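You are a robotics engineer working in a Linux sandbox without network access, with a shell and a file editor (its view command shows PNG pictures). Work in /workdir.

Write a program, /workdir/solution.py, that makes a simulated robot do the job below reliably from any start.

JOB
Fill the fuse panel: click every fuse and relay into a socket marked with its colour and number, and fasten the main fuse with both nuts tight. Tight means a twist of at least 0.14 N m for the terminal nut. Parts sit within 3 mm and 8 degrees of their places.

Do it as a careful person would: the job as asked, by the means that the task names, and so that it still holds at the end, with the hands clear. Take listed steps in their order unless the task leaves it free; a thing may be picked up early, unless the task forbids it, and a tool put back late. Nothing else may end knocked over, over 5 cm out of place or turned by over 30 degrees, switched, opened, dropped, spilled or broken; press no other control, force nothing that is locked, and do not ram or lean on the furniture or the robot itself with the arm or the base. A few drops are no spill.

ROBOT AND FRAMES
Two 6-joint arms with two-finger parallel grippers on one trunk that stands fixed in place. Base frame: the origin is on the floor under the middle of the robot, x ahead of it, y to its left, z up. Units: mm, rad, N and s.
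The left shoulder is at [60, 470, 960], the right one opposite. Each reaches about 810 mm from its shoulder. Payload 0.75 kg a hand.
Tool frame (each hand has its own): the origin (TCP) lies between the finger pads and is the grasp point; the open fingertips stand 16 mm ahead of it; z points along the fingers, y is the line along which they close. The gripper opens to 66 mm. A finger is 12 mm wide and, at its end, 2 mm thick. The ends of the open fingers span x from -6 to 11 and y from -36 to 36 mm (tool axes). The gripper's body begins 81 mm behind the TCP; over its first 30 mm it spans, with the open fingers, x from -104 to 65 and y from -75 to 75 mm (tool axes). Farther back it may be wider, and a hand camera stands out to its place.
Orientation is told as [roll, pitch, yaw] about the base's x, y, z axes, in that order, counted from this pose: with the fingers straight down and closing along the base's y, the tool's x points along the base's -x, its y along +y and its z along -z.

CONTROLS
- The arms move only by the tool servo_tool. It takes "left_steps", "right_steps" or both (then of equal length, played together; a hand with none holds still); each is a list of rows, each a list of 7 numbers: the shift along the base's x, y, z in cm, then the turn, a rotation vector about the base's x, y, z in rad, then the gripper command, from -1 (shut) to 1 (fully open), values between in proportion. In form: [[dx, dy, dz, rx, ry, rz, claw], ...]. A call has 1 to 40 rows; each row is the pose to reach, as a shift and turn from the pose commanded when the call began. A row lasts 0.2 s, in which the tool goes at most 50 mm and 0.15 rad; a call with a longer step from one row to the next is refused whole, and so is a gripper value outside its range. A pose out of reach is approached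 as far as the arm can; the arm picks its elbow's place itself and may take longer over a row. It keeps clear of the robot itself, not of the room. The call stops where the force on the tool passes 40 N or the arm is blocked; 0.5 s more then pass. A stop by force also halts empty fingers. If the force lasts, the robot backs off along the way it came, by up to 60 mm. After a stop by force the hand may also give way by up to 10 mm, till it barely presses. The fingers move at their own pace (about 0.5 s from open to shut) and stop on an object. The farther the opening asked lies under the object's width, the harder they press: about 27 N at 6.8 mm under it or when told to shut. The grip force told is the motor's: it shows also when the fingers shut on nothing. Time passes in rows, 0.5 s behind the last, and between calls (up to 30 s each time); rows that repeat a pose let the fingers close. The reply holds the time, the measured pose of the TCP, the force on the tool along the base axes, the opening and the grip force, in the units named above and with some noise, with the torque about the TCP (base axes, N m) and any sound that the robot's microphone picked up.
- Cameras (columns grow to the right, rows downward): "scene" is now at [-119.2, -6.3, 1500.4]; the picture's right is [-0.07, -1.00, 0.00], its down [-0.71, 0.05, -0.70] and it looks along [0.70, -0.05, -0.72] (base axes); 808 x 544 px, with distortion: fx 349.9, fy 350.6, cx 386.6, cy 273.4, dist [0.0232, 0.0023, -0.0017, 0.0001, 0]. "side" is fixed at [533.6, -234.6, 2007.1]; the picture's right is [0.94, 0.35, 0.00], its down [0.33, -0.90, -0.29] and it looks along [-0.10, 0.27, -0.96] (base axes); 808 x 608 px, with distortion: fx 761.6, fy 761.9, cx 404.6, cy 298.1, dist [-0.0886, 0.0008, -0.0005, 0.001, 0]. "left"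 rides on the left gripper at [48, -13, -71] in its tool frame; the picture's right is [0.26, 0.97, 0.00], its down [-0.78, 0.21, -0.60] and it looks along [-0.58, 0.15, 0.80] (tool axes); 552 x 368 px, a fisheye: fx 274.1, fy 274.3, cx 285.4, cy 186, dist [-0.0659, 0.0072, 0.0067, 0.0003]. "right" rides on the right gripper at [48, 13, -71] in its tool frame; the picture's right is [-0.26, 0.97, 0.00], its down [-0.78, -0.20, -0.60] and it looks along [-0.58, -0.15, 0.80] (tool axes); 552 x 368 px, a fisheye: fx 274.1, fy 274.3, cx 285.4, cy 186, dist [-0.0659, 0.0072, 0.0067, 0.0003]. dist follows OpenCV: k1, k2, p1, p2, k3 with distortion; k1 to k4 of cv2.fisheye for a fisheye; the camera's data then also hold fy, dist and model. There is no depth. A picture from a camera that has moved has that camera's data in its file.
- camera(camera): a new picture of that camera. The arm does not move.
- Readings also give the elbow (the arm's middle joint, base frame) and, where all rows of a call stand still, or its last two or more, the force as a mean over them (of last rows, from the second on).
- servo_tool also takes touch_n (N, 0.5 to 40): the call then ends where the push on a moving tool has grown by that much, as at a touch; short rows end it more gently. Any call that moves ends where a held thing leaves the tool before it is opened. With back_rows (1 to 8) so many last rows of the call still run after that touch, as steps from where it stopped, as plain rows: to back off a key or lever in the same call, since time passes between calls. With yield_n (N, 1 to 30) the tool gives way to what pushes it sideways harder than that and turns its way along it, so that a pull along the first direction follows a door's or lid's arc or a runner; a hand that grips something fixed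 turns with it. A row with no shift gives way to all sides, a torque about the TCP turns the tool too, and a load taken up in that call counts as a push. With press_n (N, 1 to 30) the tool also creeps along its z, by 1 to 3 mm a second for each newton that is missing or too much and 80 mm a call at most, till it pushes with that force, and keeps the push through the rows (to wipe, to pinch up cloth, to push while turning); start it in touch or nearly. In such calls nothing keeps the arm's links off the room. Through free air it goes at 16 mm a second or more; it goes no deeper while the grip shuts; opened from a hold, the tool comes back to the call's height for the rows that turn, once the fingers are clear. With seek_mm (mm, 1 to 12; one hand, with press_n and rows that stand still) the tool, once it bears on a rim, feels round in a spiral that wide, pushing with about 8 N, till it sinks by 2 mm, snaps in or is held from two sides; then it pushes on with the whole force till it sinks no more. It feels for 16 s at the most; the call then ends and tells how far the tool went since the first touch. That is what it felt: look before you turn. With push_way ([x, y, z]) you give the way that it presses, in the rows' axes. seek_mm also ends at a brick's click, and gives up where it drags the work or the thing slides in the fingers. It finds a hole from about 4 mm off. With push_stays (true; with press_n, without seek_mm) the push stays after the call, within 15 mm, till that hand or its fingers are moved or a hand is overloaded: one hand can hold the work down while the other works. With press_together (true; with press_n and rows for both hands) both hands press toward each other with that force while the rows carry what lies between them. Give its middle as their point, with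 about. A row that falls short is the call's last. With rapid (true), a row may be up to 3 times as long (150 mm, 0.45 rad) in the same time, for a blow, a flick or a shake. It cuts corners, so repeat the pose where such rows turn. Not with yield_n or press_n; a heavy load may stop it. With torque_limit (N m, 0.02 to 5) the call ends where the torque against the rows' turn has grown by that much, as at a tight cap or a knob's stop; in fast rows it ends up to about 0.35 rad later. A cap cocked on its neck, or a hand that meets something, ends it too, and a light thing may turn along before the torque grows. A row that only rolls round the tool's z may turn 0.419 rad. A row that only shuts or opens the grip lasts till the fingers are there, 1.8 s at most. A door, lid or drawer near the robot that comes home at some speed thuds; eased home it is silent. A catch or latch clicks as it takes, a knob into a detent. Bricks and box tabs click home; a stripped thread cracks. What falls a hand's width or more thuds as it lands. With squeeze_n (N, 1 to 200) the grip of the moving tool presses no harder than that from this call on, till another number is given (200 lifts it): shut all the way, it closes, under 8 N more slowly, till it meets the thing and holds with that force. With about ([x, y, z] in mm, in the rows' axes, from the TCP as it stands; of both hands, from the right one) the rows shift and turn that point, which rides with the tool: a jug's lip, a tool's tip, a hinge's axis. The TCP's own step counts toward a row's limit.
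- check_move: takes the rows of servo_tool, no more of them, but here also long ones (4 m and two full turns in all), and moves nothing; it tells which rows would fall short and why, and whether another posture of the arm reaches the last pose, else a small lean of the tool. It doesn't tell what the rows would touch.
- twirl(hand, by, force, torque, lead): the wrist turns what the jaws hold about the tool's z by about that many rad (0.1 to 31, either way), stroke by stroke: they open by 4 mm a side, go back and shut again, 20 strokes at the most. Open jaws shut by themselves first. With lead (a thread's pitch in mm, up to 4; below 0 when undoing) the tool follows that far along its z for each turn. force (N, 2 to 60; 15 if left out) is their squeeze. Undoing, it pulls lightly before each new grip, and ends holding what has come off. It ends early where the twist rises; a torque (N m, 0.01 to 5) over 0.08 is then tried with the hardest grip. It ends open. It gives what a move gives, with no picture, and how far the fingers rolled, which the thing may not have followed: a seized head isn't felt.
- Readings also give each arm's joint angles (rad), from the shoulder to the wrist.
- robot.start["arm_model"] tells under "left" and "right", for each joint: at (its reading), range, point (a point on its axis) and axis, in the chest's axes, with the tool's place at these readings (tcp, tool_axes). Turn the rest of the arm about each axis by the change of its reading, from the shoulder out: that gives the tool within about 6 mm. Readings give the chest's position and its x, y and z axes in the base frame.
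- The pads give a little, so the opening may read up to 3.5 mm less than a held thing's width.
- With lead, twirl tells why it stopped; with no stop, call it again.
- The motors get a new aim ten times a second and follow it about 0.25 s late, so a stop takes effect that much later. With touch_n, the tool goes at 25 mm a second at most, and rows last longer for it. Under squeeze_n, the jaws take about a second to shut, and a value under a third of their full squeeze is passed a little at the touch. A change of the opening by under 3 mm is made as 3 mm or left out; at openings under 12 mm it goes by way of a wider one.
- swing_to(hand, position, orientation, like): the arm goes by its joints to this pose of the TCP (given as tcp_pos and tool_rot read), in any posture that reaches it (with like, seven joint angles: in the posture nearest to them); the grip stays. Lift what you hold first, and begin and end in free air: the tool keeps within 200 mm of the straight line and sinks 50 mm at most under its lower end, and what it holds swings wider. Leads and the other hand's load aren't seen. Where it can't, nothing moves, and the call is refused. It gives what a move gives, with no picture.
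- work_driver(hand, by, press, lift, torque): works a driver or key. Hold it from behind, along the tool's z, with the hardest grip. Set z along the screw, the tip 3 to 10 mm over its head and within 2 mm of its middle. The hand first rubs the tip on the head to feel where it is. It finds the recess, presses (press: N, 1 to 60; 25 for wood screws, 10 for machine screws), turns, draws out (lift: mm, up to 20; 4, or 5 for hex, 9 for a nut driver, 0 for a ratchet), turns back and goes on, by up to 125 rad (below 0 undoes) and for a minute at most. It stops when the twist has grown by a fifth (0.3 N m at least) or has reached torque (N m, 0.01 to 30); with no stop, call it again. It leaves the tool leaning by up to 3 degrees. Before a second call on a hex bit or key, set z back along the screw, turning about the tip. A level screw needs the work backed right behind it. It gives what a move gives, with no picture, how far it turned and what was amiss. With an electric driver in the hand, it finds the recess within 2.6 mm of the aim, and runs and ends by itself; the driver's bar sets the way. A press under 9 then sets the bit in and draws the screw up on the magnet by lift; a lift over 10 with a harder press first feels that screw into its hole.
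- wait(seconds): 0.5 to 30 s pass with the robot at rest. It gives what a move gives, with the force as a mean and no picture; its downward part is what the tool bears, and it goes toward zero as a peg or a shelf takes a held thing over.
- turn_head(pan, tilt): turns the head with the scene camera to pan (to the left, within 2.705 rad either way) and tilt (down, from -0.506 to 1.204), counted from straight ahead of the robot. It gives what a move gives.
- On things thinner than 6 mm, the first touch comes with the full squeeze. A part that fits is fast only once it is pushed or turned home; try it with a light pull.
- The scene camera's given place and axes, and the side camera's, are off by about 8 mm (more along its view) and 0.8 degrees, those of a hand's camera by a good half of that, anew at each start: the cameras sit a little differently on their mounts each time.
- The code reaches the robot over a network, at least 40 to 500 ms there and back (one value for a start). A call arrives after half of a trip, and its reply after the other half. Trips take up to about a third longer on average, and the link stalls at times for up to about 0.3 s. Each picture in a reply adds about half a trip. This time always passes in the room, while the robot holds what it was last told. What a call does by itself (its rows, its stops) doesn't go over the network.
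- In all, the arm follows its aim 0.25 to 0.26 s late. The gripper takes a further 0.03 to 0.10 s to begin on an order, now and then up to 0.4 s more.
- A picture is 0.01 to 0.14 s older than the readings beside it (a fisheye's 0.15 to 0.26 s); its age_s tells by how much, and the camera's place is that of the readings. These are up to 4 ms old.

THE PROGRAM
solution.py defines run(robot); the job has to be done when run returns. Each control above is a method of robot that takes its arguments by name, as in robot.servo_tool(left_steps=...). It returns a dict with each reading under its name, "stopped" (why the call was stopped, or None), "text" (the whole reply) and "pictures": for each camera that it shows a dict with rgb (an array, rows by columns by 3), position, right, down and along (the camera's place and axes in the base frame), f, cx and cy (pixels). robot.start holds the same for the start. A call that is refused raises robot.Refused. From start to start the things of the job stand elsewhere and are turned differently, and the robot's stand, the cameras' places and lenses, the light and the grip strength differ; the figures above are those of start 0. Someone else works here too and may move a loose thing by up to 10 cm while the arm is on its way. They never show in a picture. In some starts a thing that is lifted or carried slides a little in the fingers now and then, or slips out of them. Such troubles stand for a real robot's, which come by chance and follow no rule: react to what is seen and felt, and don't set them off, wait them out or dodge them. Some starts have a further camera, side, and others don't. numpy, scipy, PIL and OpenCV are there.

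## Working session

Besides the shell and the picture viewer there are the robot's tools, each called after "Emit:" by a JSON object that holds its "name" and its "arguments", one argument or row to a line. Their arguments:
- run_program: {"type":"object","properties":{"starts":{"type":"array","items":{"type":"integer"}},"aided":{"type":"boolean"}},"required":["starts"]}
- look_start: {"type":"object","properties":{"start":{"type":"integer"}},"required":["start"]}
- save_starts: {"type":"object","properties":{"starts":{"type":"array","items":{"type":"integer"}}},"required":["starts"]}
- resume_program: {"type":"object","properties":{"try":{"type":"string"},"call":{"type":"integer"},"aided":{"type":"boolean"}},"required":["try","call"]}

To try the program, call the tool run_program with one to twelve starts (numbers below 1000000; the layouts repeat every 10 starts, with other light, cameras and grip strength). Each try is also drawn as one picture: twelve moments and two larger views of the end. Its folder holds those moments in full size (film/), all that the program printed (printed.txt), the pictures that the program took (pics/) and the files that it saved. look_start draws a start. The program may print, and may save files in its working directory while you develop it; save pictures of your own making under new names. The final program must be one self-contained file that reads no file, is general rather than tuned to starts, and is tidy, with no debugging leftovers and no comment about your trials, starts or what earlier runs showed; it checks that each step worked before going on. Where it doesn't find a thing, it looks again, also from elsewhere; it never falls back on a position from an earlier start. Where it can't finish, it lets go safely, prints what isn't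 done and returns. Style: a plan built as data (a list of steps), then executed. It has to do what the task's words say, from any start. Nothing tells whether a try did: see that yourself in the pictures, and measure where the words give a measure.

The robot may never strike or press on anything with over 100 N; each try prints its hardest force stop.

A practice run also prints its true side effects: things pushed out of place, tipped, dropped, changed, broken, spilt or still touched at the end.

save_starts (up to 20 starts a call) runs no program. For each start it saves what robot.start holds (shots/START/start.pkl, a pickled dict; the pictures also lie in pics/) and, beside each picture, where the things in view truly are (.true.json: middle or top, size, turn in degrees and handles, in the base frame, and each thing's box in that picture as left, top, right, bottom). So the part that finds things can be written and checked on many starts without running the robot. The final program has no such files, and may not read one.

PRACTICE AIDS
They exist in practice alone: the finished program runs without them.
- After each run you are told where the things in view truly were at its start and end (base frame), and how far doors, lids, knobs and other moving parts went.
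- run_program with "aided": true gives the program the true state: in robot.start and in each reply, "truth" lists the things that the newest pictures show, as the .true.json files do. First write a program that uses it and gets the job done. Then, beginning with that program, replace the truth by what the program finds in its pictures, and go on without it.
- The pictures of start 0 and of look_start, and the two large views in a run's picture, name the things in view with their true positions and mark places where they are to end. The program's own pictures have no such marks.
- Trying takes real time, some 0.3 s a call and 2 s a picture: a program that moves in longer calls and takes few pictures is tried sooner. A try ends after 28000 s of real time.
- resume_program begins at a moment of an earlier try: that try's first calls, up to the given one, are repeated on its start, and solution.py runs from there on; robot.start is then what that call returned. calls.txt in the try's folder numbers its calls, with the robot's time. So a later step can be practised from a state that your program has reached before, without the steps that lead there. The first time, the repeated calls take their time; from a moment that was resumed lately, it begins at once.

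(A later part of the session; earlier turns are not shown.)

```bash
cd /workdir && ls && wc -l src/*.py && cat src/g_plan.py
```

```text
bench.pkl
bench.py
cal.pkl
cal.py
cam.py
ck.py
col.pkl
dev.py
e.sh
e10.py
e11.py
e12.py
e13.py
e14.py
e15.py
e16.py
e2.py
e3.py
e5.py
e6.py
e8.py
e9.py
ed.py
exp_head.py
fake.py
fing.pkl
fing.py
fit.py
fr.py
fr2.py
geo.py
k.py
kin.py
mk.sh
mos.py
mos2.py
mos3.py
ov.py
p1.py
pan.pkl
pan.py
pan2.py
pics
runs
sh.py
shots
sight.pkl
sm.py
solution.py
src
src_014
src_015
src_016
start0
t1.py
t10.py
t11.py
t12.py
t13.py
t14.py
t15.py
t16.py
t17.py
t18.py
t19.py
t2.py
t20.py
t21.py
t22.py
t23.py
t24.py
t25.py
t26.py
t27.py
t28.py
t29.py
t3.py
t30.py
t31.py
t32.py
t33.py
t34.py
t35.py
t36.py
t37.py
t38.py
t39.py
t4.py
t40.py
t41.py
t42.py
t43.py
t44.py
t45.py
t46.py
t47.py
t48.py
t49.py
t5.py
t50.py
t51.py
t52.py
t53.py
t54.py
t55.py
t56.py
t57.py
t58.py
t59.py
t6.py
t60.py
t61.py
t62.py
t63.py
t64.py
t7.py
t8.py
t9.py
v
x_dev.py
x_head.py
x_lib.py
   123 src/a_geo.py
    91 src/b_model.py
   192 src/c_view.py
   283 src/d_arm.py
    74 src/e_panel.py
   142 src/f_room.py
   342 src/g_plan.py
   331 src/h_look.py
    52 src/i_move.py
   234 src/k_job.py
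   203 src/l_hands.py
   194 src/m_job.py
  2261 total
# ----------------------------------------------------------------------------------------------
# The things on the bench, and ways to get a part from where it is to where it belongs.
# ----------------------------------------------------------------------------------------------

class Part:
    def __init__(self, kind, colour, T=None):
        self.kind, self.colour, self.T = kind, colour, T
        self.level = True                   # it rests flat on its support
        self.arm, self.H, self.width = None, None, None     # the arm that holds it, its pose in that hand, the grip
        self.home = None                    # its pose once it is fitted
        self.tries = 0                      # how often it has been offered to its place in the present grip
        self.twists = []                    # for a nut, the torque read at the end of each stroke
        self.slips = []                     # the hand's axes in tries to slide it that left it where it was
        self.elusive = False                # it is there, but shows badly from close by
        self.phantoms = []                  # places where it was thought to be, and a close look did not find it

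    @property
    def name(self):
        return f"{self.colour} {self.kind}"

    @property
    def middle(self):
        return apply(self.T, SOLIDS[self.kind][0].T[:3, 3])

    def hold(self, allowance=1.5):
        return Hold(self.arm, [inv(self.H)], self.width, allowance=allowance)

    def solids(self):
        return [] if self.T is None else [solid.at(self.T) for solid in SOLIDS[self.kind]]

    def points(self, step):
        """Points along its edges, in its own frame."""
        return np.concatenate([solid.points(step) for solid in SOLIDS[self.kind]])


class Room:
    def __init__(self):
        self.parts = []
        self.bench = Solid((-600, -900, -90), (900, 900, BENCH))
        self.panel = Solid((-83, -124, BENCH), (83, 124, 0))
        self.skirt = Solid((-86, -127, BENCH), (86, 127, -20))
        self.area = Solid((-140, -333, -90), (200, 480, 400))       # the free part of the bench
        self.holders, self.labels = [], []
        self.blocked = []                   # places where a part could not be put down
        self.studs = [Solid((x - r, y - r, 0), (x + r, y + r, top), True)
                      for x, y in STUDS for r, top in ((3, STUD_TOP), (9, COLLAR_TOP))]
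        self.unseen = 40.0                  # how high things may stand that have not been looked at

    def supports(self):
        return [self.bench, self.panel, *self.holders]

    def solids(self, but=None):
        return self.supports() + [self.skirt] + self.studs + [s for part in self.parts if part is not but for s in part.solids()]

    def vacant(self, p, but):
        return all(part.solids()[0].distance(p) > 2.5 for part in self.parts if part is not but and part.T is not None)

    def height(self, P):
        """Height of the bench, panel or holder under these points."""
        z = np.full(np.shape(P)[:-1], BENCH)
        for solid in self.supports()[1:]:
            inside = (np.abs(solid.local(P)[..., :2]) < solid.half[:2]).all(-1)
            z = np.where(inside, solid.T[2, 3] + solid.half[2], z)
        return z

    def gaps(self, P, but=None, most=14.0):
        """Distance of each point from the nearest thing, up to `most`."""
        flat = P.reshape(-1, 3)
        ahead = self.area.half[0] + 5 - (flat - self.area.T[:3, 3]) @ self.area.T[:3, 0]
        gap = np.minimum(most, ahead + np.maximum(flat[:, 2] - 250, 0))
        low = np.flatnonzero(flat[:, 2] < 36 + most)
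        Q, near = np.ascontiguousarray(flat[low].T), np.full(len(low), most)
        for solid in self.solids(but):
            span = np.abs(solid.T[:3, :3]) @ solid.half + most
            close = np.flatnonzero(np.abs(Q[1] - solid.T[1, 3]) < span[1])
            close = close[(np.abs(Q[0, close] - solid.T[0, 3]) < span[0]) & (Q[2, close] < solid.T[2, 3] + span[2])]
            near[close] = np.minimum(near[close], solid.distance(Q[:, close].T))
        gap[low] = np.minimum(gap[low], near)
        return gap.reshape(P.shape[:-1])

    def spare(self, arm, tools, opening, but=None):
        """For each pose, the room that the fingers and the gripper's body have beyond a safe margin."""
        points = hand_points(arm, opening)
        margin = np.interp(-points[:, 2], (-16, -5, 27, 45), (0, 2, 4, 7.5))
        spare = self.gaps(apply_each(tools, points), but, 20.0) - margin
        return spare[:, points[:, 2] > -30].min(1), spare[:, points[:, 2] <= -30].min(1)

    def crowding(self, arm, tools, opening, but=None, allowance=0.0):
        """What the nearness of other things costs the gripper in each pose; infinite where it has too little room."""
        fingers, body = self.spare(arm, tools, opening, but)
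        fingers, body = fingers + allowance, body + 2 * allowance
        cost = 1.5 * np.exp(-np.abs(fingers) / 1.5) + 2 * np.exp(-np.abs(body) / 4)
        return np.where(np.minimum(fingers, body) > 0, cost, np.inf)


def skewed(axis, about, angle):
    return rot(np.multiply(about, np.radians(angle))) @ axis


# Ways to pinch each kind: closing axis, width, middle between the fingertips, extra cost.
PINCHES = {
    "blade": [(EX, 29, (0, 0, 14), 0), (EY, 9, (0, 0, 15), 0), (EX, 29, (0, 0, 6), 0.8), (EX, 29, (0, 0, 18), 1)]
    + [(EZ, 34, (x, 0, 5), 2.5) for x in (-8, -5, 5, 8)],
    "cartridge": [(EX, 15, (0, 0, 21), 0), (EY, 12, (0, 0, 21), 0), (EZ, 28, (0, 0, 14), 1)],
    "relay": [(EX, 26, (0, 0, 15), 0), (EY, 22, (0, 0, 15), 0)]
    + [(skewed(EX, EZ, a), 34, (0, 0, 15), 6) for a in (-40.2, 40.2)],
    "main": [(EY, 17, (0, 0, 8), 0), (EX, 25, (0, 0, 10), 0.5)],
    "nut": [(EX, 20, (0, 0, 12), 0)],
}
SYMMETRY = {"blade": 2, "cartridge": 2, "relay": 2, "main": 2, "nut": 24}
# Ways to rest, the usual one first: the part's axes, and the degrees after which a turn looks the same.
UPRIGHT, ON_FACE, ON_SIDE, ON_HEAD = np.eye(3), rx(np.pi / 2), ry(np.pi / 2), rx(np.pi)
FACES = {"blade": [(ON_FACE, 360), (ON_SIDE, 360), (ON_HEAD, 180)],
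         "cartridge": [(UPRIGHT, 180), (ON_FACE, 360), (ON_SIDE, 360), (ON_HEAD, 180)],
         "relay": [(UPRIGHT, 180), (ON_FACE, 360), (ON_SIDE, 360), (ON_HEAD, 180)],
         "main": [(UPRIGHT, 180), (ON_FACE, 360), (ON_HEAD, 180)],
         "nut": [(UPRIGHT, 1), (ON_FACE, 360), (ON_HEAD, 1)]}
APPROACH_GAP, RELEASE_GAP = 5.0, 3.5
LEG_COST, TOO_TIGHT, HOPELESS = 2.5, 12.0, 20.0


class Hold:
    """One arm and the tool poses, in a part's frame, in which it may pinch the part across one width."""

    def __init__(self, arm, G, width, cost=0.0, allowance=0.0):
        self.arm, self.G, self.width, self.cost, self.allowance = arm, np.asarray(G), width, cost, allowance

    def crowding(self, room, part, tools):
        return room.crowding(self.arm, tools, self.width + 2 * APPROACH_GAP, part, self.allowance)

    def options(self, poses):
        """For each pose and grasp that are within the arm's reach: both indices, the tool's pose and a cost."""
        up = poses[:, 2, :3]
        i, j = np.nonzero((np.abs(up @ self.G[:, :3, 1].T) < 0.35) & (up @ self.G[:, :3, 2].T < 0.04 * self.allowance - 0.55))
        tools = poses[i] @ self.G[j]
        near = norm(self.arm.kin.wrist(self.arm.base @ tools), axis=1) < MAX_REACH + 12
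        i, j, tools = i[near], j[near], tools[near]
        slack = np.minimum(self.arm.slack(tools), self.arm.slack(shift(0, 0, 25) @ tools) + 4) if len(i) else i
        slack = slack + 3 * self.allowance
        lean = np.arccos(np.clip(-tools[:, 2, 2], -1, 1))
        camera_low = np.maximum(0, 0.3 - tools[:, 2, 0])
        cost = self.cost + 3 * np.exp(-slack / 12) + lean ** 2 + 8 * tools[:, 2, 1] ** 2 + 0.4 * camera_low
        return [a[slack > 0] for a in (i, j, tools, cost)]


@functools.cache
def holds_of(arm, kind):
    holds = []
    for axis, width, middle, cost in PINCHES[kind]:
        back = unit(np.cross(axis, EY if abs(axis[1]) < 0.5 else EX))
        G = []
        for angle, side in itertools.product(np.radians(np.arange(0, 360, 3)), (-1, 1)):
            z = -rot(axis * angle) @ back
            R = np.c_[np.cross(side * axis, z), side * axis, z]
            G.append(pose(R, middle - R @ (FINGERTIP - (2.5 if kind == "nut" else 0.5) * EZ)))
        holds.append(Hold(arm, G, width, cost))
    return holds


def alike(kind, T):
    """All poses in which the part looks and fits the same."""
    return [T @ pose(rz(2 * np.pi * k / SYMMETRY[kind])) for k in range(SYMMETRY[kind])]


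def resting(kind, R, x, y, z):
    """The pose with these axes in which the part rests on a surface at height z, its body's middle over (x, y)."""
    points = np.concatenate([solid.points(50) for solid in SOLIDS[kind]]) @ R.T
    middle = R @ SOLIDS[kind][0].T[:3, 3]
    return pose(R, (x - middle[0], y - middle[1], z - points[:, 2].min()))


def stops_for(room, part, faces):
    """Poses in which a part can be put down for a new grip: before the panel, between its sockets, on the block."""
    sites = [(x, y, z) for x, z in ((-109, BENCH), (-71.5, 0), (-16.5, 0), (30.5, 0)) for y in range(-105, 106, 30)]
    for holder in room.holders:
        if np.allclose(2 * holder.half[:2], HOLDERS[0][0]):
            sites += list(apply(holder.T, ground((-48, 8, 64), (-25, 0, 25), holder.half[2]).reshape(-1, 3)))
    if part.H is not None:
        faces = faces + [face @ rz(np.pi) for face in faces if abs(face[2, 2]) < 0.9]
    turned = np.array([resting(part.kind, rz(yaw) @ face, 0, 0, 0)
                       for face in faces for yaw in np.radians(range(0, 360, 15))])
    sites = [site for site in sites if all(norm((site - place)[:2]) > 35 for place in room.blocked[-3:])]
    stops = np.concatenate([shift(site) @ turned for site in sites])
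    P = apply_each(stops, part.points(8))
    gap = np.full(len(stops), np.inf)
    for solid in room.solids(part)[1:]:
        near = (P[..., 2].min(1) < solid.points(99)[:, 2].max() - 1) & (solid.distance(stops[:, :3, 3]) < 50)
        gap[near] = np.minimum(gap[near], solid.distance(P[near]).min(1))
    return stops[(gap > 4) & (room.area.distance(P).max(1) < -15)]


class Leg:
    """One carry: the arm takes the part from `source` to `target` with the tool at G in the part's frame."""

    def __init__(self, hold, G, source, target, last):
        self.arm, self.width, self.G, self.source, self.target, self.last = hold.arm, hold.width, G, source, target, last


def cheapest(room, part, holds, places, sources, goals, most):
    """The cheapest chain of legs from one of the first places to one of the last ones, and its cost.

    A step is one grasp in one place. The room round the gripper is only checked for the steps that matter."""
    steps = []
    for k, hold in enumerate(holds):
        i, j, tools, cost = hold.options(places)
        near_edge = (i >= sources) & (np.abs(places[i, 0, 3] + 90) < 32) & (np.abs(places[i, 1, 3]) < 130)
        steps.append([i, 0 * i + k, 256 * k + j, tools, cost + 0.6 * near_edge])
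    place, owner, grasp, tools, cost = (np.concatenate(column) for column in zip(*steps))
    unchecked = np.ones(len(cost), bool)

    def least(index, values, size):
        out = np.full(size, np.inf)
        np.minimum.at(out, index, values)
        return out

    def spread(reached, in_hand=False):
        """Costs of standing in each place, and of holding each grasp, after no, one, two... legs."""
        stands, holding = [np.where(reached, 0.0, np.inf)], []
        for leg in range(most):
            holding.append(least(grasp, stands[-1][place] + cost, 256 * len(holds)))
            if in_hand and leg == 0:
                holding[0][0] = 0.0
            stands.append(least(place, holding[-1][grasp] + cost + LEG_COST, len(places)))
        return stands, holding

    index = np.arange(len(places))
    while True:
        (before, held), (after, holding) = spread(index < sources, part.H is not None), spread(index >= len(places) - goals)
        after, holding = np.minimum.accumulate(after), np.minimum.accumulate(holding)
        totals = [stand[len(places) - goals:].min() for stand in before]
        if np.isinf(min(totals)):
            return None, np.inf
        through = cost + LEG_COST + np.min(
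            [before[n][place] + holding[most - 1 - n][grasp] for n in range(most)]
            + [held[n][grasp] + after[most - 1 - n][place] for n in range(most)], 0)
        if not (unchecked & (through < min(totals) + 1e-6)).any():
            break
        due = np.flatnonzero(unchecked & np.isfinite(through))
        due = due[np.argsort(through[due])[:600]]
        for k in set(owner[due]):
            some = due[owner[due] == k]
            cost[some] += holds[k].crowding(room, part, tools[some])
        unchecked[due] = False
    legs, count = [], int(np.argmin(totals))
    here = len(places) - goals + before[count][len(places) - goals:].argmin()
    for n in reversed(range(count)):
        put = np.where(place == here, held[n][grasp] + cost, np.inf).argmin()
        take = np.where(grasp == grasp[put], before[n][place] + cost, np.inf).argmin()
        hold = holds[owner[put]]
        legs.insert(0, Leg(hold, hold.G[grasp[put] % 256], places[place[take]], places[here], n == count - 1))
        here = place[take]
    return legs, min(totals)


def route(room, arms, part, goals):
    """Legs that bring a part, resting or in a hand, into one of the goal poses; and their cost."""
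    holds = [hold for arm in arms for hold in holds_of(arm, part.kind)]
    sources = alike(part.kind, part.T)
    if part.H is not None:
        holds, sources = [part.hold()] + holds, []
    best = cheapest(room, part, holds, np.array(sources + goals), len(sources), len(goals), 1)
    faces = [face for face, _ in FACES[part.kind][:-1]]
    for count, most, good in ((1, 3, 8.0), (len(faces), 4, np.inf)):
        if best[1] >= good:
            places = np.array(sources + list(stops_for(room, part, faces[:count])) + goals)
            best = cheapest(room, part, holds, places, len(sources), len(goals), most)
    return best


def drag_effort(room, arm, part, tools, opening):
    """What it costs in reach and room to bear on a part's top in these poses; over TOO_TIGHT it cannot be done."""
    slack, spare = arm.slack(tools), np.full(len(tools), -20.0)
    near = slack > -8
    if near.any():
        spare[near] = np.minimum(*room.spare(arm, shift(0, 0, -1.5) @ tools[near], opening, part))
    return 1.5 * np.exp(-np.abs(slack) / 5) + 6 * np.maximum(0, -slack) + 3 * np.exp(-spare / 2.5)


def fingertip_poses(room, arm, part, opening):
    """The handiest poses with a fingertip on the part's top, unlike those that have failed; and their own costs."""
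    body, random = part.solids()[0], np.random.default_rng(len(part.slips))
    up = np.abs(body.T[2, :3]).argmax()
    top = body.half * np.eye(3)[up] * np.sign(body.T[2, up])
    spans = np.r_[(body.half - 4) * (top == 0), 0.6, 0.4, np.pi]
    toward, corners = heading(arm.shoulder - part.middle), finger_points(opening, FINGER[:1, 0]).reshape(-1, 3)
    X = random.uniform(-1, 1, (3000, 6))
    for spread in (0.15, 0.1, 0.05, None):
        *spots, swing, lean, roll = (X * spans).T
        spots = np.transpose(spots)
        R = Rotation.from_euler("ZYZ", np.c_[toward + swing + np.pi, -0.7 - lean, roll]).as_matrix() @ DOWN
        tips = corners @ np.swapaxes(R, 1, 2)
        tools = poses(R, apply(body.T, top + spots) - tips[np.arange(len(R)), tips[..., 2].argmin(1)])
        costs = norm(spots, axis=1) / 5 + R[:, 2, 2] + sum(4 * np.exp(-3 * norm(R - slip, axis=(1, 2))) for slip in part.slips)
        best = np.argsort(costs + drag_effort(room, arm, part, tools, opening))[:15]
        if spread:
            X = np.clip(np.r_[X[best], np.repeat(X[best], 30, 0) + spread * random.normal(size=(450, 6))], -1, 1)
    return tools[best], costs[best]


def plan_drag(room, arm, part, opening):
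    """For a part that no grasp gets at: a cost, the pose with a fingertip on its top, and where to slide it."""
    P, obstacles, best = apply(part.T, part.points(5)), room.solids(part)[1:], (np.inf, None, None, opening)
    tools, costs = fingertip_poses(room, arm, part, opening)
    gap = min(2.0, min(solid.distance(P).min() for solid in obstacles) - 0.5)
    for angle in np.radians(range(0, 360, 12)):
        way, worst = rz(angle) @ EX, np.zeros(len(tools))
        for length in range(0, 131, 10):
            move, end = shift(length * way), part.middle + length * way
            worst = np.maximum(worst, drag_effort(room, arm, part, move @ tools, opening))
            if (worst.min() > TOO_TIGHT or room.area.distance(end) > max(-30, room.area.distance(part.middle))
                    or min(solid.distance(P + length * way).min() for solid in obstacles) < gap):
                break
            grasping = [HOPELESS + norm(arm.shoulder - end) / 20]
            for hold in holds_of(arm, part.kind):
                _, _, reached, cost = hold.options((move @ part.T)[None])
                grasping += list(cost + hold.crowding(room, part, reached))
            k = (worst + costs).argmin()
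            total = min(grasping) + (worst + costs)[k] / 3 + length / 60
            if length and total < best[0]:
                best = total, tools[k], length * way, opening
    return best


def plan_strokes(room, arms, nut):
    """How to turn a nut on its stud: the arm, the grasp, the azimuths of one clockwise stroke, and the opening."""
    best = (np.inf,)
    angles, down = np.arange(1.2, -1.21, -0.1), shift(*nut.T[:2, 3], NUT_SEAT)
    for arm, lean, low, opening in itertools.product(arms, np.arange(0.4, 0.9, 0.07), (True, False), (31, 28)):
        R, azimuths = leaning(0, lean, low), angles + heading(arm.shoulder - down[:3, 3])
        G = pose(R, (0, 0, 12.5) - R @ (FINGERTIP - 2 * EZ))
        tools = np.array([down @ pose(rz(azimuth)) @ G for azimuth in azimuths])
        slack = arm.slack(tools)
        cost = np.where(slack > 3, np.exp(-np.abs(slack) / 12), np.inf) + room.crowding(arm, tools, opening, nut)
        for count in range(7, 17):
            worst = np.lib.stride_tricks.sliding_window_view(cost, count).max(1)
            total = worst.min() + 60 / count + 2 * lean + 0.5 * (opening < 31)
            best = min(best, (total, arm, G, azimuths[worst.argmin():][:count], opening), key=first)
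    if np.isinf(best[0]):
        raise Trouble("there is no room to turn the nut")
    return best[1:]
```

```bash
cd /workdir && cat src/l_hands.py && cat src/m_job.py
```

```text
# ----------------------------------------------------------------------------------------------
# The job: handling.
# ----------------------------------------------------------------------------------------------

DITHER = (0.0, 0.0, 2.0, -2.0, 4.0, -4.0)   # where a part is offered from try to try, across the grip


def above(T, height):
    return shift(0, 0, height) @ T


def miss(arm, T):
    """Where the fingertips are, counted from where they are in the pose T."""
    return apply(arm.tool, FINGERTIP) - apply(T, FINGERTIP)


def apart(part, A, B):
    """The farthest that a corner of the part is moved from one pose to the other."""
    return norm(apply(A, part.points(99)) - apply(B, part.points(99)), axis=1).max()


class Hands(Eyes):
    """Picks parts up, puts them down and takes them to their places."""

    def roomy_opening(self, arm, T, part, width, least):
        """The widest handy opening for which the fingers have room round the part."""
        for gap in (9, 7, 5):
            if np.isfinite(self.room.crowding(arm, T[None], width + 2 * gap + 4, part)[0]):
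                return width + 2 * gap
        return width + 2 * least

    def sight(self, arm, part, scale):
        """Measures a resting part from where the hand is; returns the picture, or None if the part lies otherwise."""
        view, before, place = self.look(arm), part.T, part.middle
        if (self.track(part, [view], scale, 0.3 if part.elusive else 0.55)
                or detect(part, [view], self.room, SURE, thorough=False, near=place)):
            part.T = min(alike(part.kind, part.T), key=lambda T: apart(part, before, T))
            return view if apart(part, before, part.T) < 5 * scale + 2 else None
        self.find(part, place)
        part.elusive = norm(part.middle - place) < 4
        part.phantoms.append(place)
        return None

    def pick(self, part, leg):
        """Pinches the part and lifts it, unless a close look shows that the grasp has to be chosen anew."""
        arm, part.T = leg.arm, leg.source
        opening = self.roomy_opening(arm, part.T @ leg.G, part, leg.width, APPROACH_GAP)
        self.use(arm)
        travel(arm, self.room, above(part.T @ leg.G, 30), min(FULL_OPENING, opening + 12))
        if not self.sight(arm, part, 1.0):
            return
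        arm.glide(above(part.T @ leg.G, 14), 10, opening)
        view = self.sight(arm, part, 0.4)
        if not view:
            return
        arm.glide(part.T @ leg.G, 5)
        if miss(arm, part.T @ leg.G)[2] > 1.5:
            arm.glide(above(part.T @ leg.G, -1), 3)
        if norm(miss(arm, part.T @ leg.G)) > 4:
            raise Trouble(f"the fingers do not get down to the {part.name}")
        arm.grip(0)
        if abs(arm.opening + 1.2 - leg.width) > 3.5:
            felt = arm.opening
            arm.grip(opening)
            raise Trouble(f"the fingers closed to {felt:.0f} mm on the {part.name}")
        H = inv(arm.tool) @ part.T
        H = pose(rot(np.cross((H @ leg.G)[:3, 1], EY)), FINGERTIP) @ shift(-FINGERTIP) @ H
        part.H = shift(0, -apply(H @ leg.G, FINGERTIP)[1], 0) @ H
        part.arm, part.width, arm.load = arm, leg.width, part
        part.tries, part.phantoms, part.elusive = 0, [], False
        arm.glide(above(arm.tool, 28), 6)
        self.gauge(part, 0.15 if view.placed else 0.45)

    def gauge(self, part, trust=0.15):
        """Measures how a part sits in the hand, allowing for a slide in the fingers; returns the picture."""
        arm = part.arm
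        if arm.opening < part.width / 2:
            raise Trouble(f"the {part.name} has left the fingers")
        view, solids = self.look(arm), self.room.solids(part)
        view.hidden = view.bare
        T, fit = fit_held(part, view, solids, trust)
        if fit.support > 0.4:
            if part.kind == "cartridge" and upside_down(part, T, [view], solids):
                T = overturned(part, T)
            part.T, part.H = T, inv(view.tool) @ T
        return view

    def hover(self, part, target, height, allowance=2.5):
        """Holds the part so high over a pose and measures it there; False if its grip no longer suits that pose."""
        arm = part.arm
        for again in (False, True):
            travel(arm, self.room, above(target @ inv(part.H), height + 12))
            arm.glide(above(target @ inv(part.H), height), 8)
            if not self.gauge(part).misplaced or again:
                break
            self.recheck_panel(arm)
        tool = target @ inv(part.H)
        room_left = np.isfinite(self.room.crowding(arm, tool[None], part.width + 6, part, allowance)[0])
        return room_left and arm.slack(tool) > -3 * allowance

    def release(self, part):
        arm, part.T = part.arm, part.arm.tool @ part.H
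        arm.load = part.arm = part.H = None
        arm.grip(self.roomy_opening(arm, arm.tool, part, part.width, RELEASE_GAP))
        arm.glide(above(arm.tool, 28), 8)

    def put_down(self, part, target, allowance=2.5):
        arm = part.arm
        if self.hover(part, target, 8 + allowance, allowance):
            arm.glide(above(target @ inv(part.H), -0.5), 4)
            if miss(arm, target @ inv(part.H))[2] > 1.5:
                arm.glide(above(target @ inv(part.H), -2), 3)
            if miss(arm, target @ inv(part.H))[2] > 2 + allowance:
                self.room.blocked.append(target[:3, 3])
                raise Trouble(f"something is in the way under the {part.name}")
            self.release(part)
            part.T, part.level = shift((part.T - target)[:3, 3] * (1, 1, 0)) @ target, True

    def set_aside(self, part):
        """Puts a held part down in any free place, with as much room for the fingers as its grip allows."""
        faces = [face for face, _ in FACES[part.kind]]
        for some, allowance in ((faces[:1], 1.5), (faces[:1], 4), (faces, 4), (faces, 7), ([part.T[:3, :3]], 12)):
            stops = stops_for(self.room, part, some)
            legs, _ = cheapest(self.room, part, [part.hold(allowance)], stops, 0, len(stops), 1)
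            if legs:
                return self.put_down(part, legs[0].target, allowance + 2)
        raise Trouble(f"there is no place to put the {part.name} down")

    def drag(self, part, desperate):
        """Slides a part that cannot be pinched where it lies, with a fingertip on its top."""
        arm = min(self.arms, key=lambda arm: norm(arm.shoulder - part.middle))
        cost, tool, way, opening = min((plan_drag(self.room, arm, part, width) for width in (12, FULL_OPENING)), key=first)
        if cost > (1000 if desperate else HOPELESS):
            raise OutOfReach(f"the fingers cannot get at the {part.name}")
        G = inv(part.T) @ tool
        self.use(arm)
        travel(arm, self.room, above(tool, 20), opening)
        if self.sight(arm, part, 1.0):
            tool, place = part.T @ G, part.middle
            arm.glide(above(tool, -1), 4)
            arm.bear_down(tool, 4)
            if miss(arm, tool)[2] > -4:
                arm.follow(arm.line(tool, shift(way) @ tool), 6)
            arm.anchor()
            part.T = shift((arm.tool - tool)[:3, 3] * (1, 1, 0)) @ part.T
            arm.glide(above(arm.tool, 22), 6)
            self.find(part, part.middle - way / 3)
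            part.slips = part.slips + [tool[:3, :3]] if norm(part.middle - place) < 0.4 * norm(way) else []

    def back_off(self):
        """After a mishap: clears the hand, and looks for its part if that has been lost."""
        arm, part = self.busy, self.busy.load
        arm.anchor()
        place = apply(arm.tool, FINGERTIP)
        lost = part is not None and arm.opening < part.width / 2
        if lost:
            arm.load = part.arm = part.H = None
        elif part is None and arm.claw == -1:
            arm.grip(arm.opening + 2 * RELEASE_GAP)
        arm.glide(raised(arm, above(arm.tool, 22), FINGERTIP[None], 15), 6)
        if lost:
            self.find(part, place)

    def bring(self, part, goals, finish, desperate):
        """Takes a part, leg by leg, till `finish` has left it in one of the goal poses."""
        reason, drags = f"no way was found for the {part.name}", 0
        for _ in range(24):
            if part.T is None:
                self.find(part, (0, 0))
            try:
                legs, _ = route(self.room, self.arms, part, goals)
                if legs is None and part.H is not None:
                    self.set_aside(part)
                elif legs is None:
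                    drags += 1
                    if drags > 6:
                        raise OutOfReach(f"the {part.name} does not come within reach")
                    self.drag(part, desperate)
                elif part.H is None:
                    self.pick(part, legs[0])
                elif not legs[0].last:
                    self.put_down(part, legs[0].target)
                elif finish(part, legs[0].target):
                    return
                elif part.tries >= 2 * len(DITHER) or (part.tries >= len(DITHER) and part.kind != "nut"):
                    self.set_aside(part)
            except OutOfReach:
                raise
            except Trouble as trouble:
                reason = str(trouble)
                self.back_off()
        raise Trouble(reason)

    def empty_hands(self):
        for arm, _ in itertools.product(self.arms, range(4)):
            part = arm.load
            if part:
                try:
                    self.set_aside(part)
                except Trouble:
                    self.back_off()


# ----------------------------------------------------------------------------------------------
# The job: fitting.
# ----------------------------------------------------------------------------------------------

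def socket_pose(index):
    kind, middle, _ = SOCKETS[index]
    return shift(*middle, -POCKET[kind])


class Job(Hands):
    desperate = False                       # whether a part may be slid without knowing that it will help

    def fit_one(self, kind, colour, goal, finish):
        """Brings the handiest loose part of a kind and colour into a place."""
        goals = alike(kind, goal)
        loose = [part for part in self.room.parts if (part.kind, part.colour) == (kind, colour) and part.home is None]
        if len(loose) > 1:
            loose.sort(key=lambda part: 2000 if part.T is None else min(1000, route(self.room, self.arms, part, goals)[1]))
        self.bring(loose[0], goals, finish, self.desperate)

    def offer(self, part, goal, height):
        """Lowers the part to this height over its goal; a little to either side, if that has failed before."""
        arm = part.arm
        offset = DITHER[part.tries % len(DITHER)] * unit(np.cross(arm.tool[:3, 1], EZ))
        part.tries, arm.clicked = part.tries + 1, False
        arm.glide(shift(offset + height * EZ) @ goal @ inv(part.H), 4)

    def press(self, part, goal, force, seek=None):
        """Pushes the part down, feeling for the hole or else holding it upright; returns its height over the goal."""
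        arm = part.arm
        if seek:
            arm.seek(force, seek)
        else:
            arm.bear_down(shift((part.T - goal)[:3, 3] * (1, 1, 0)) @ goal @ inv(part.H), force)
        arm.anchor()
        part.T = arm.tool @ part.H
        return part.T[2, 3] - goal[2, 3]

    def lift_off(self, part, goal, height):
        """Draws a part that has not gone in straight up again, and sees how the pushing has left it in the fingers."""
        arm = part.arm
        arm.glide(above(arm.tool, height + goal[2, 3] - (arm.tool @ part.H)[2, 3]), 5)
        self.gauge(part, 0.25)

    def click_in(self, part, goal):
        entry = POCKET[part.kind] + PINS[part.kind]
        contact = POCKET[part.kind] if part.kind == "cartridge" else PINS[part.kind]
        if not self.hover(part, goal, entry + 5):
            return False
        self.offer(part, goal, contact - 1)
        for force, seek in ((20, 3), (26, None), (32, None)):
            height = self.press(part, goal, force, seek)
            if part.arm.clicked and height < 6:
                self.release(part)
                part.T = part.home = goal
                return True
            if height > contact - 4.5:
                break
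        self.lift_off(part, goal, entry + 8)
        return False

    def plug(self, index):
        self.fit_one(SOCKETS[index][0], self.room.labels[index], socket_pose(index), self.click_in)

    def lower_onto_studs(self, part, goal):
        """Lowers the main fuse or a nut over the studs and lets go once it has slid down them."""
        contact = STUD_TOP - goal[2, 3] - (2 if part.kind == "main" else 0)
        if not self.hover(part, goal, contact + 7):
            return False
        self.offer(part, goal, contact - 1)
        for _ in range(2):
            height = self.press(part, goal, 8 if part.kind == "main" else 5, 2.5)
            self.gauge(part)
            if norm((part.T - goal)[:2, 3]) > 2.7:
                break
            if height < 3 and (part.T - goal)[2, 3] < 3.5:
                self.release(part)
                part.T = part.home = goal
                return True
        self.lift_off(part, goal, contact + 10)
        return False

    def mount(self):
        self.fit_one("main", "black", MAIN_HOME, self.lower_onto_studs)

    def nut_on(self, stud):
        return next((part for part in self.room.parts if part.kind == "nut" and part.home is not None
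                     and norm(part.home[:2, 3] - STUDS[stud]) < 5), None)

    def fasten(self, stud):
        if self.nut_on(stud) is None:
            self.fit_one("nut", "brass", shift(*STUDS[stud], NUT_START), self.lower_onto_studs)
        self.tighten(self.nut_on(stud))

    def tighten(self, nut):
        """Turns a nut on its stud till it goes no lower and the fingers slip on it, stroke after stroke."""
        arm, G, azimuths, opening = plan_strokes(self.room, self.arms, nut)
        shares = np.linspace(0, 1, len(azimuths))

        def tools():
            return [shift(nut.T[:3, 3]) @ pose(rz(azimuth)) @ G for azimuth in azimuths]

        def swing(end):
            path = []
            for share, T in zip(shares, tools()[::2 * end - 1]):
                arm.local = blend(bases[1 - end], bases[end], share) @ arm.base
                path.append(arm.joints_for(shift(share * leads[end]) @ T))
            arm.follow(path, 26)

        def settle(end, look):
            if look:
                view = self.look(arm)
                bases[end] = arm.local @ inv(arm.base) if view.placed else bases[0]
                T, fit = fit_part("nut", nut.T, [view], self.room.solids(nut), nut.T, NUT_DOUBT)
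                if fit.support > 0.45 and view.placed:
                    nut.T = nut.home = shift(*nut.T[:2, 3], (nut.T[2, 3] + 3 * T[2, 3]) / 4)
                elif fit.support <= 0.45 and not view.placed:
                    raise Trouble("the panel has moved under the hand")
            leads[end] = np.clip(leads[end] - 0.4 * miss(arm, tools()[-end]), -7, 7)

        self.approach(arm, above(tools()[0], 15), opening)
        arm.glide(tools()[0], 5)
        # For either end of a stroke: the robot's base as the picture there has it, and what makes up for the arm's lag.
        bases, leads = [arm.local @ inv(arm.base)] * 2, np.zeros((2, 3))
        seated, pitch = 0, abs(azimuths[-1] - azimuths[0]) / (2 * np.pi)
        for stroke in range(int(2.2 * (NUT_START - NUT_SEAT) / pitch)):
            settle(0, stroke % 2 == 0)
            arm.grip(0)
            if not 15 < arm.opening < 26:
                raise Trouble(f"the fingers closed to {arm.opening:.0f} mm on the nut")
            swing(1)
            nut.twists.append(np.dot(arm.reply[arm.side + "_moment"], arm.read[:3, 2]) / arm.read[2, 2])
            arm.grip(opening)
            seated += nut.T[2, 3] < NUT_SEAT + 0.6
            if seated > 5 and np.median(nut.twists[-5:]) - np.median(nut.twists[:15]) > TIGHT:
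                return arm.glide(above(arm.tool, 25), 8)
            if seated > 20:
                break
            settle(1, stroke % 2 == 0)
            swing(0)
        raise Trouble("the nut does not come tight")

    def clear_away(self):
        self.empty_hands()
        if self.busy:
            self.withdraw(self.busy)
        self.busy = None


# The job as stages: whether the later ones depend on it, and its steps as (text, action, arguments).
PLAN = [
    (True, [("find the panel", Job.find_panel)]),
    (True, [(f"calibrate the {side} arm", Job.calibrate, side) for side in ("left", "right")]),
    (True, [("read the labels", Job.read_labels)]),
    (True, [("find the parts", Job.find_parts)]),
    (False, [(f"click a {SOCKETS[index][0]} into socket {index + 1}", Job.plug, index)
             for index in (*range(7, -1, -1), *range(16, 12, -1), *range(12, 7, -1))]),
    (True, [("put the main fuse on its studs", Job.mount)]),
    (False, [(f"fasten nut {stud + 1}", Job.fasten, stud) for stud in (0, 1)]),
]
LAST_STEP = ("clear the hands away", Job.clear_away)


def attempt(job, step):
    """Runs one step; returns None if it worked, else what went wrong, with the hands empty and clear."""
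    _, action, *arguments = step
    try:
        action(job, *arguments)
        return None
    except (Trouble, job.robot.Refused) as trouble:
        for remedy in (job.back_off, job.empty_hands) if job.busy else ():
            with contextlib.suppress(Trouble, job.robot.Refused):
                remedy()
        return str(trouble)


def work_through(job, steps):
    """Tries the steps in turn, and those that fail again after the others; returns what is left, with the reasons."""
    undone = dict.fromkeys(steps)
    for turn in range(3):
        job.desperate = turn > 0
        undone = {step: reason for step in undone if (reason := attempt(job, step))}
    return undone


def run(robot):
    job, undone, blocked = Job(robot), {}, False
    for vital, steps in PLAN:
        left = dict.fromkeys(steps, "an earlier step is missing") if blocked else work_through(job, steps)
        blocked = blocked or (vital and bool(left))
        undone |= left
    undone |= work_through(job, [LAST_STEP])
    for (text, *_), reason in undone.items():
        print(f"Not done: {text} ({reason}).")
```

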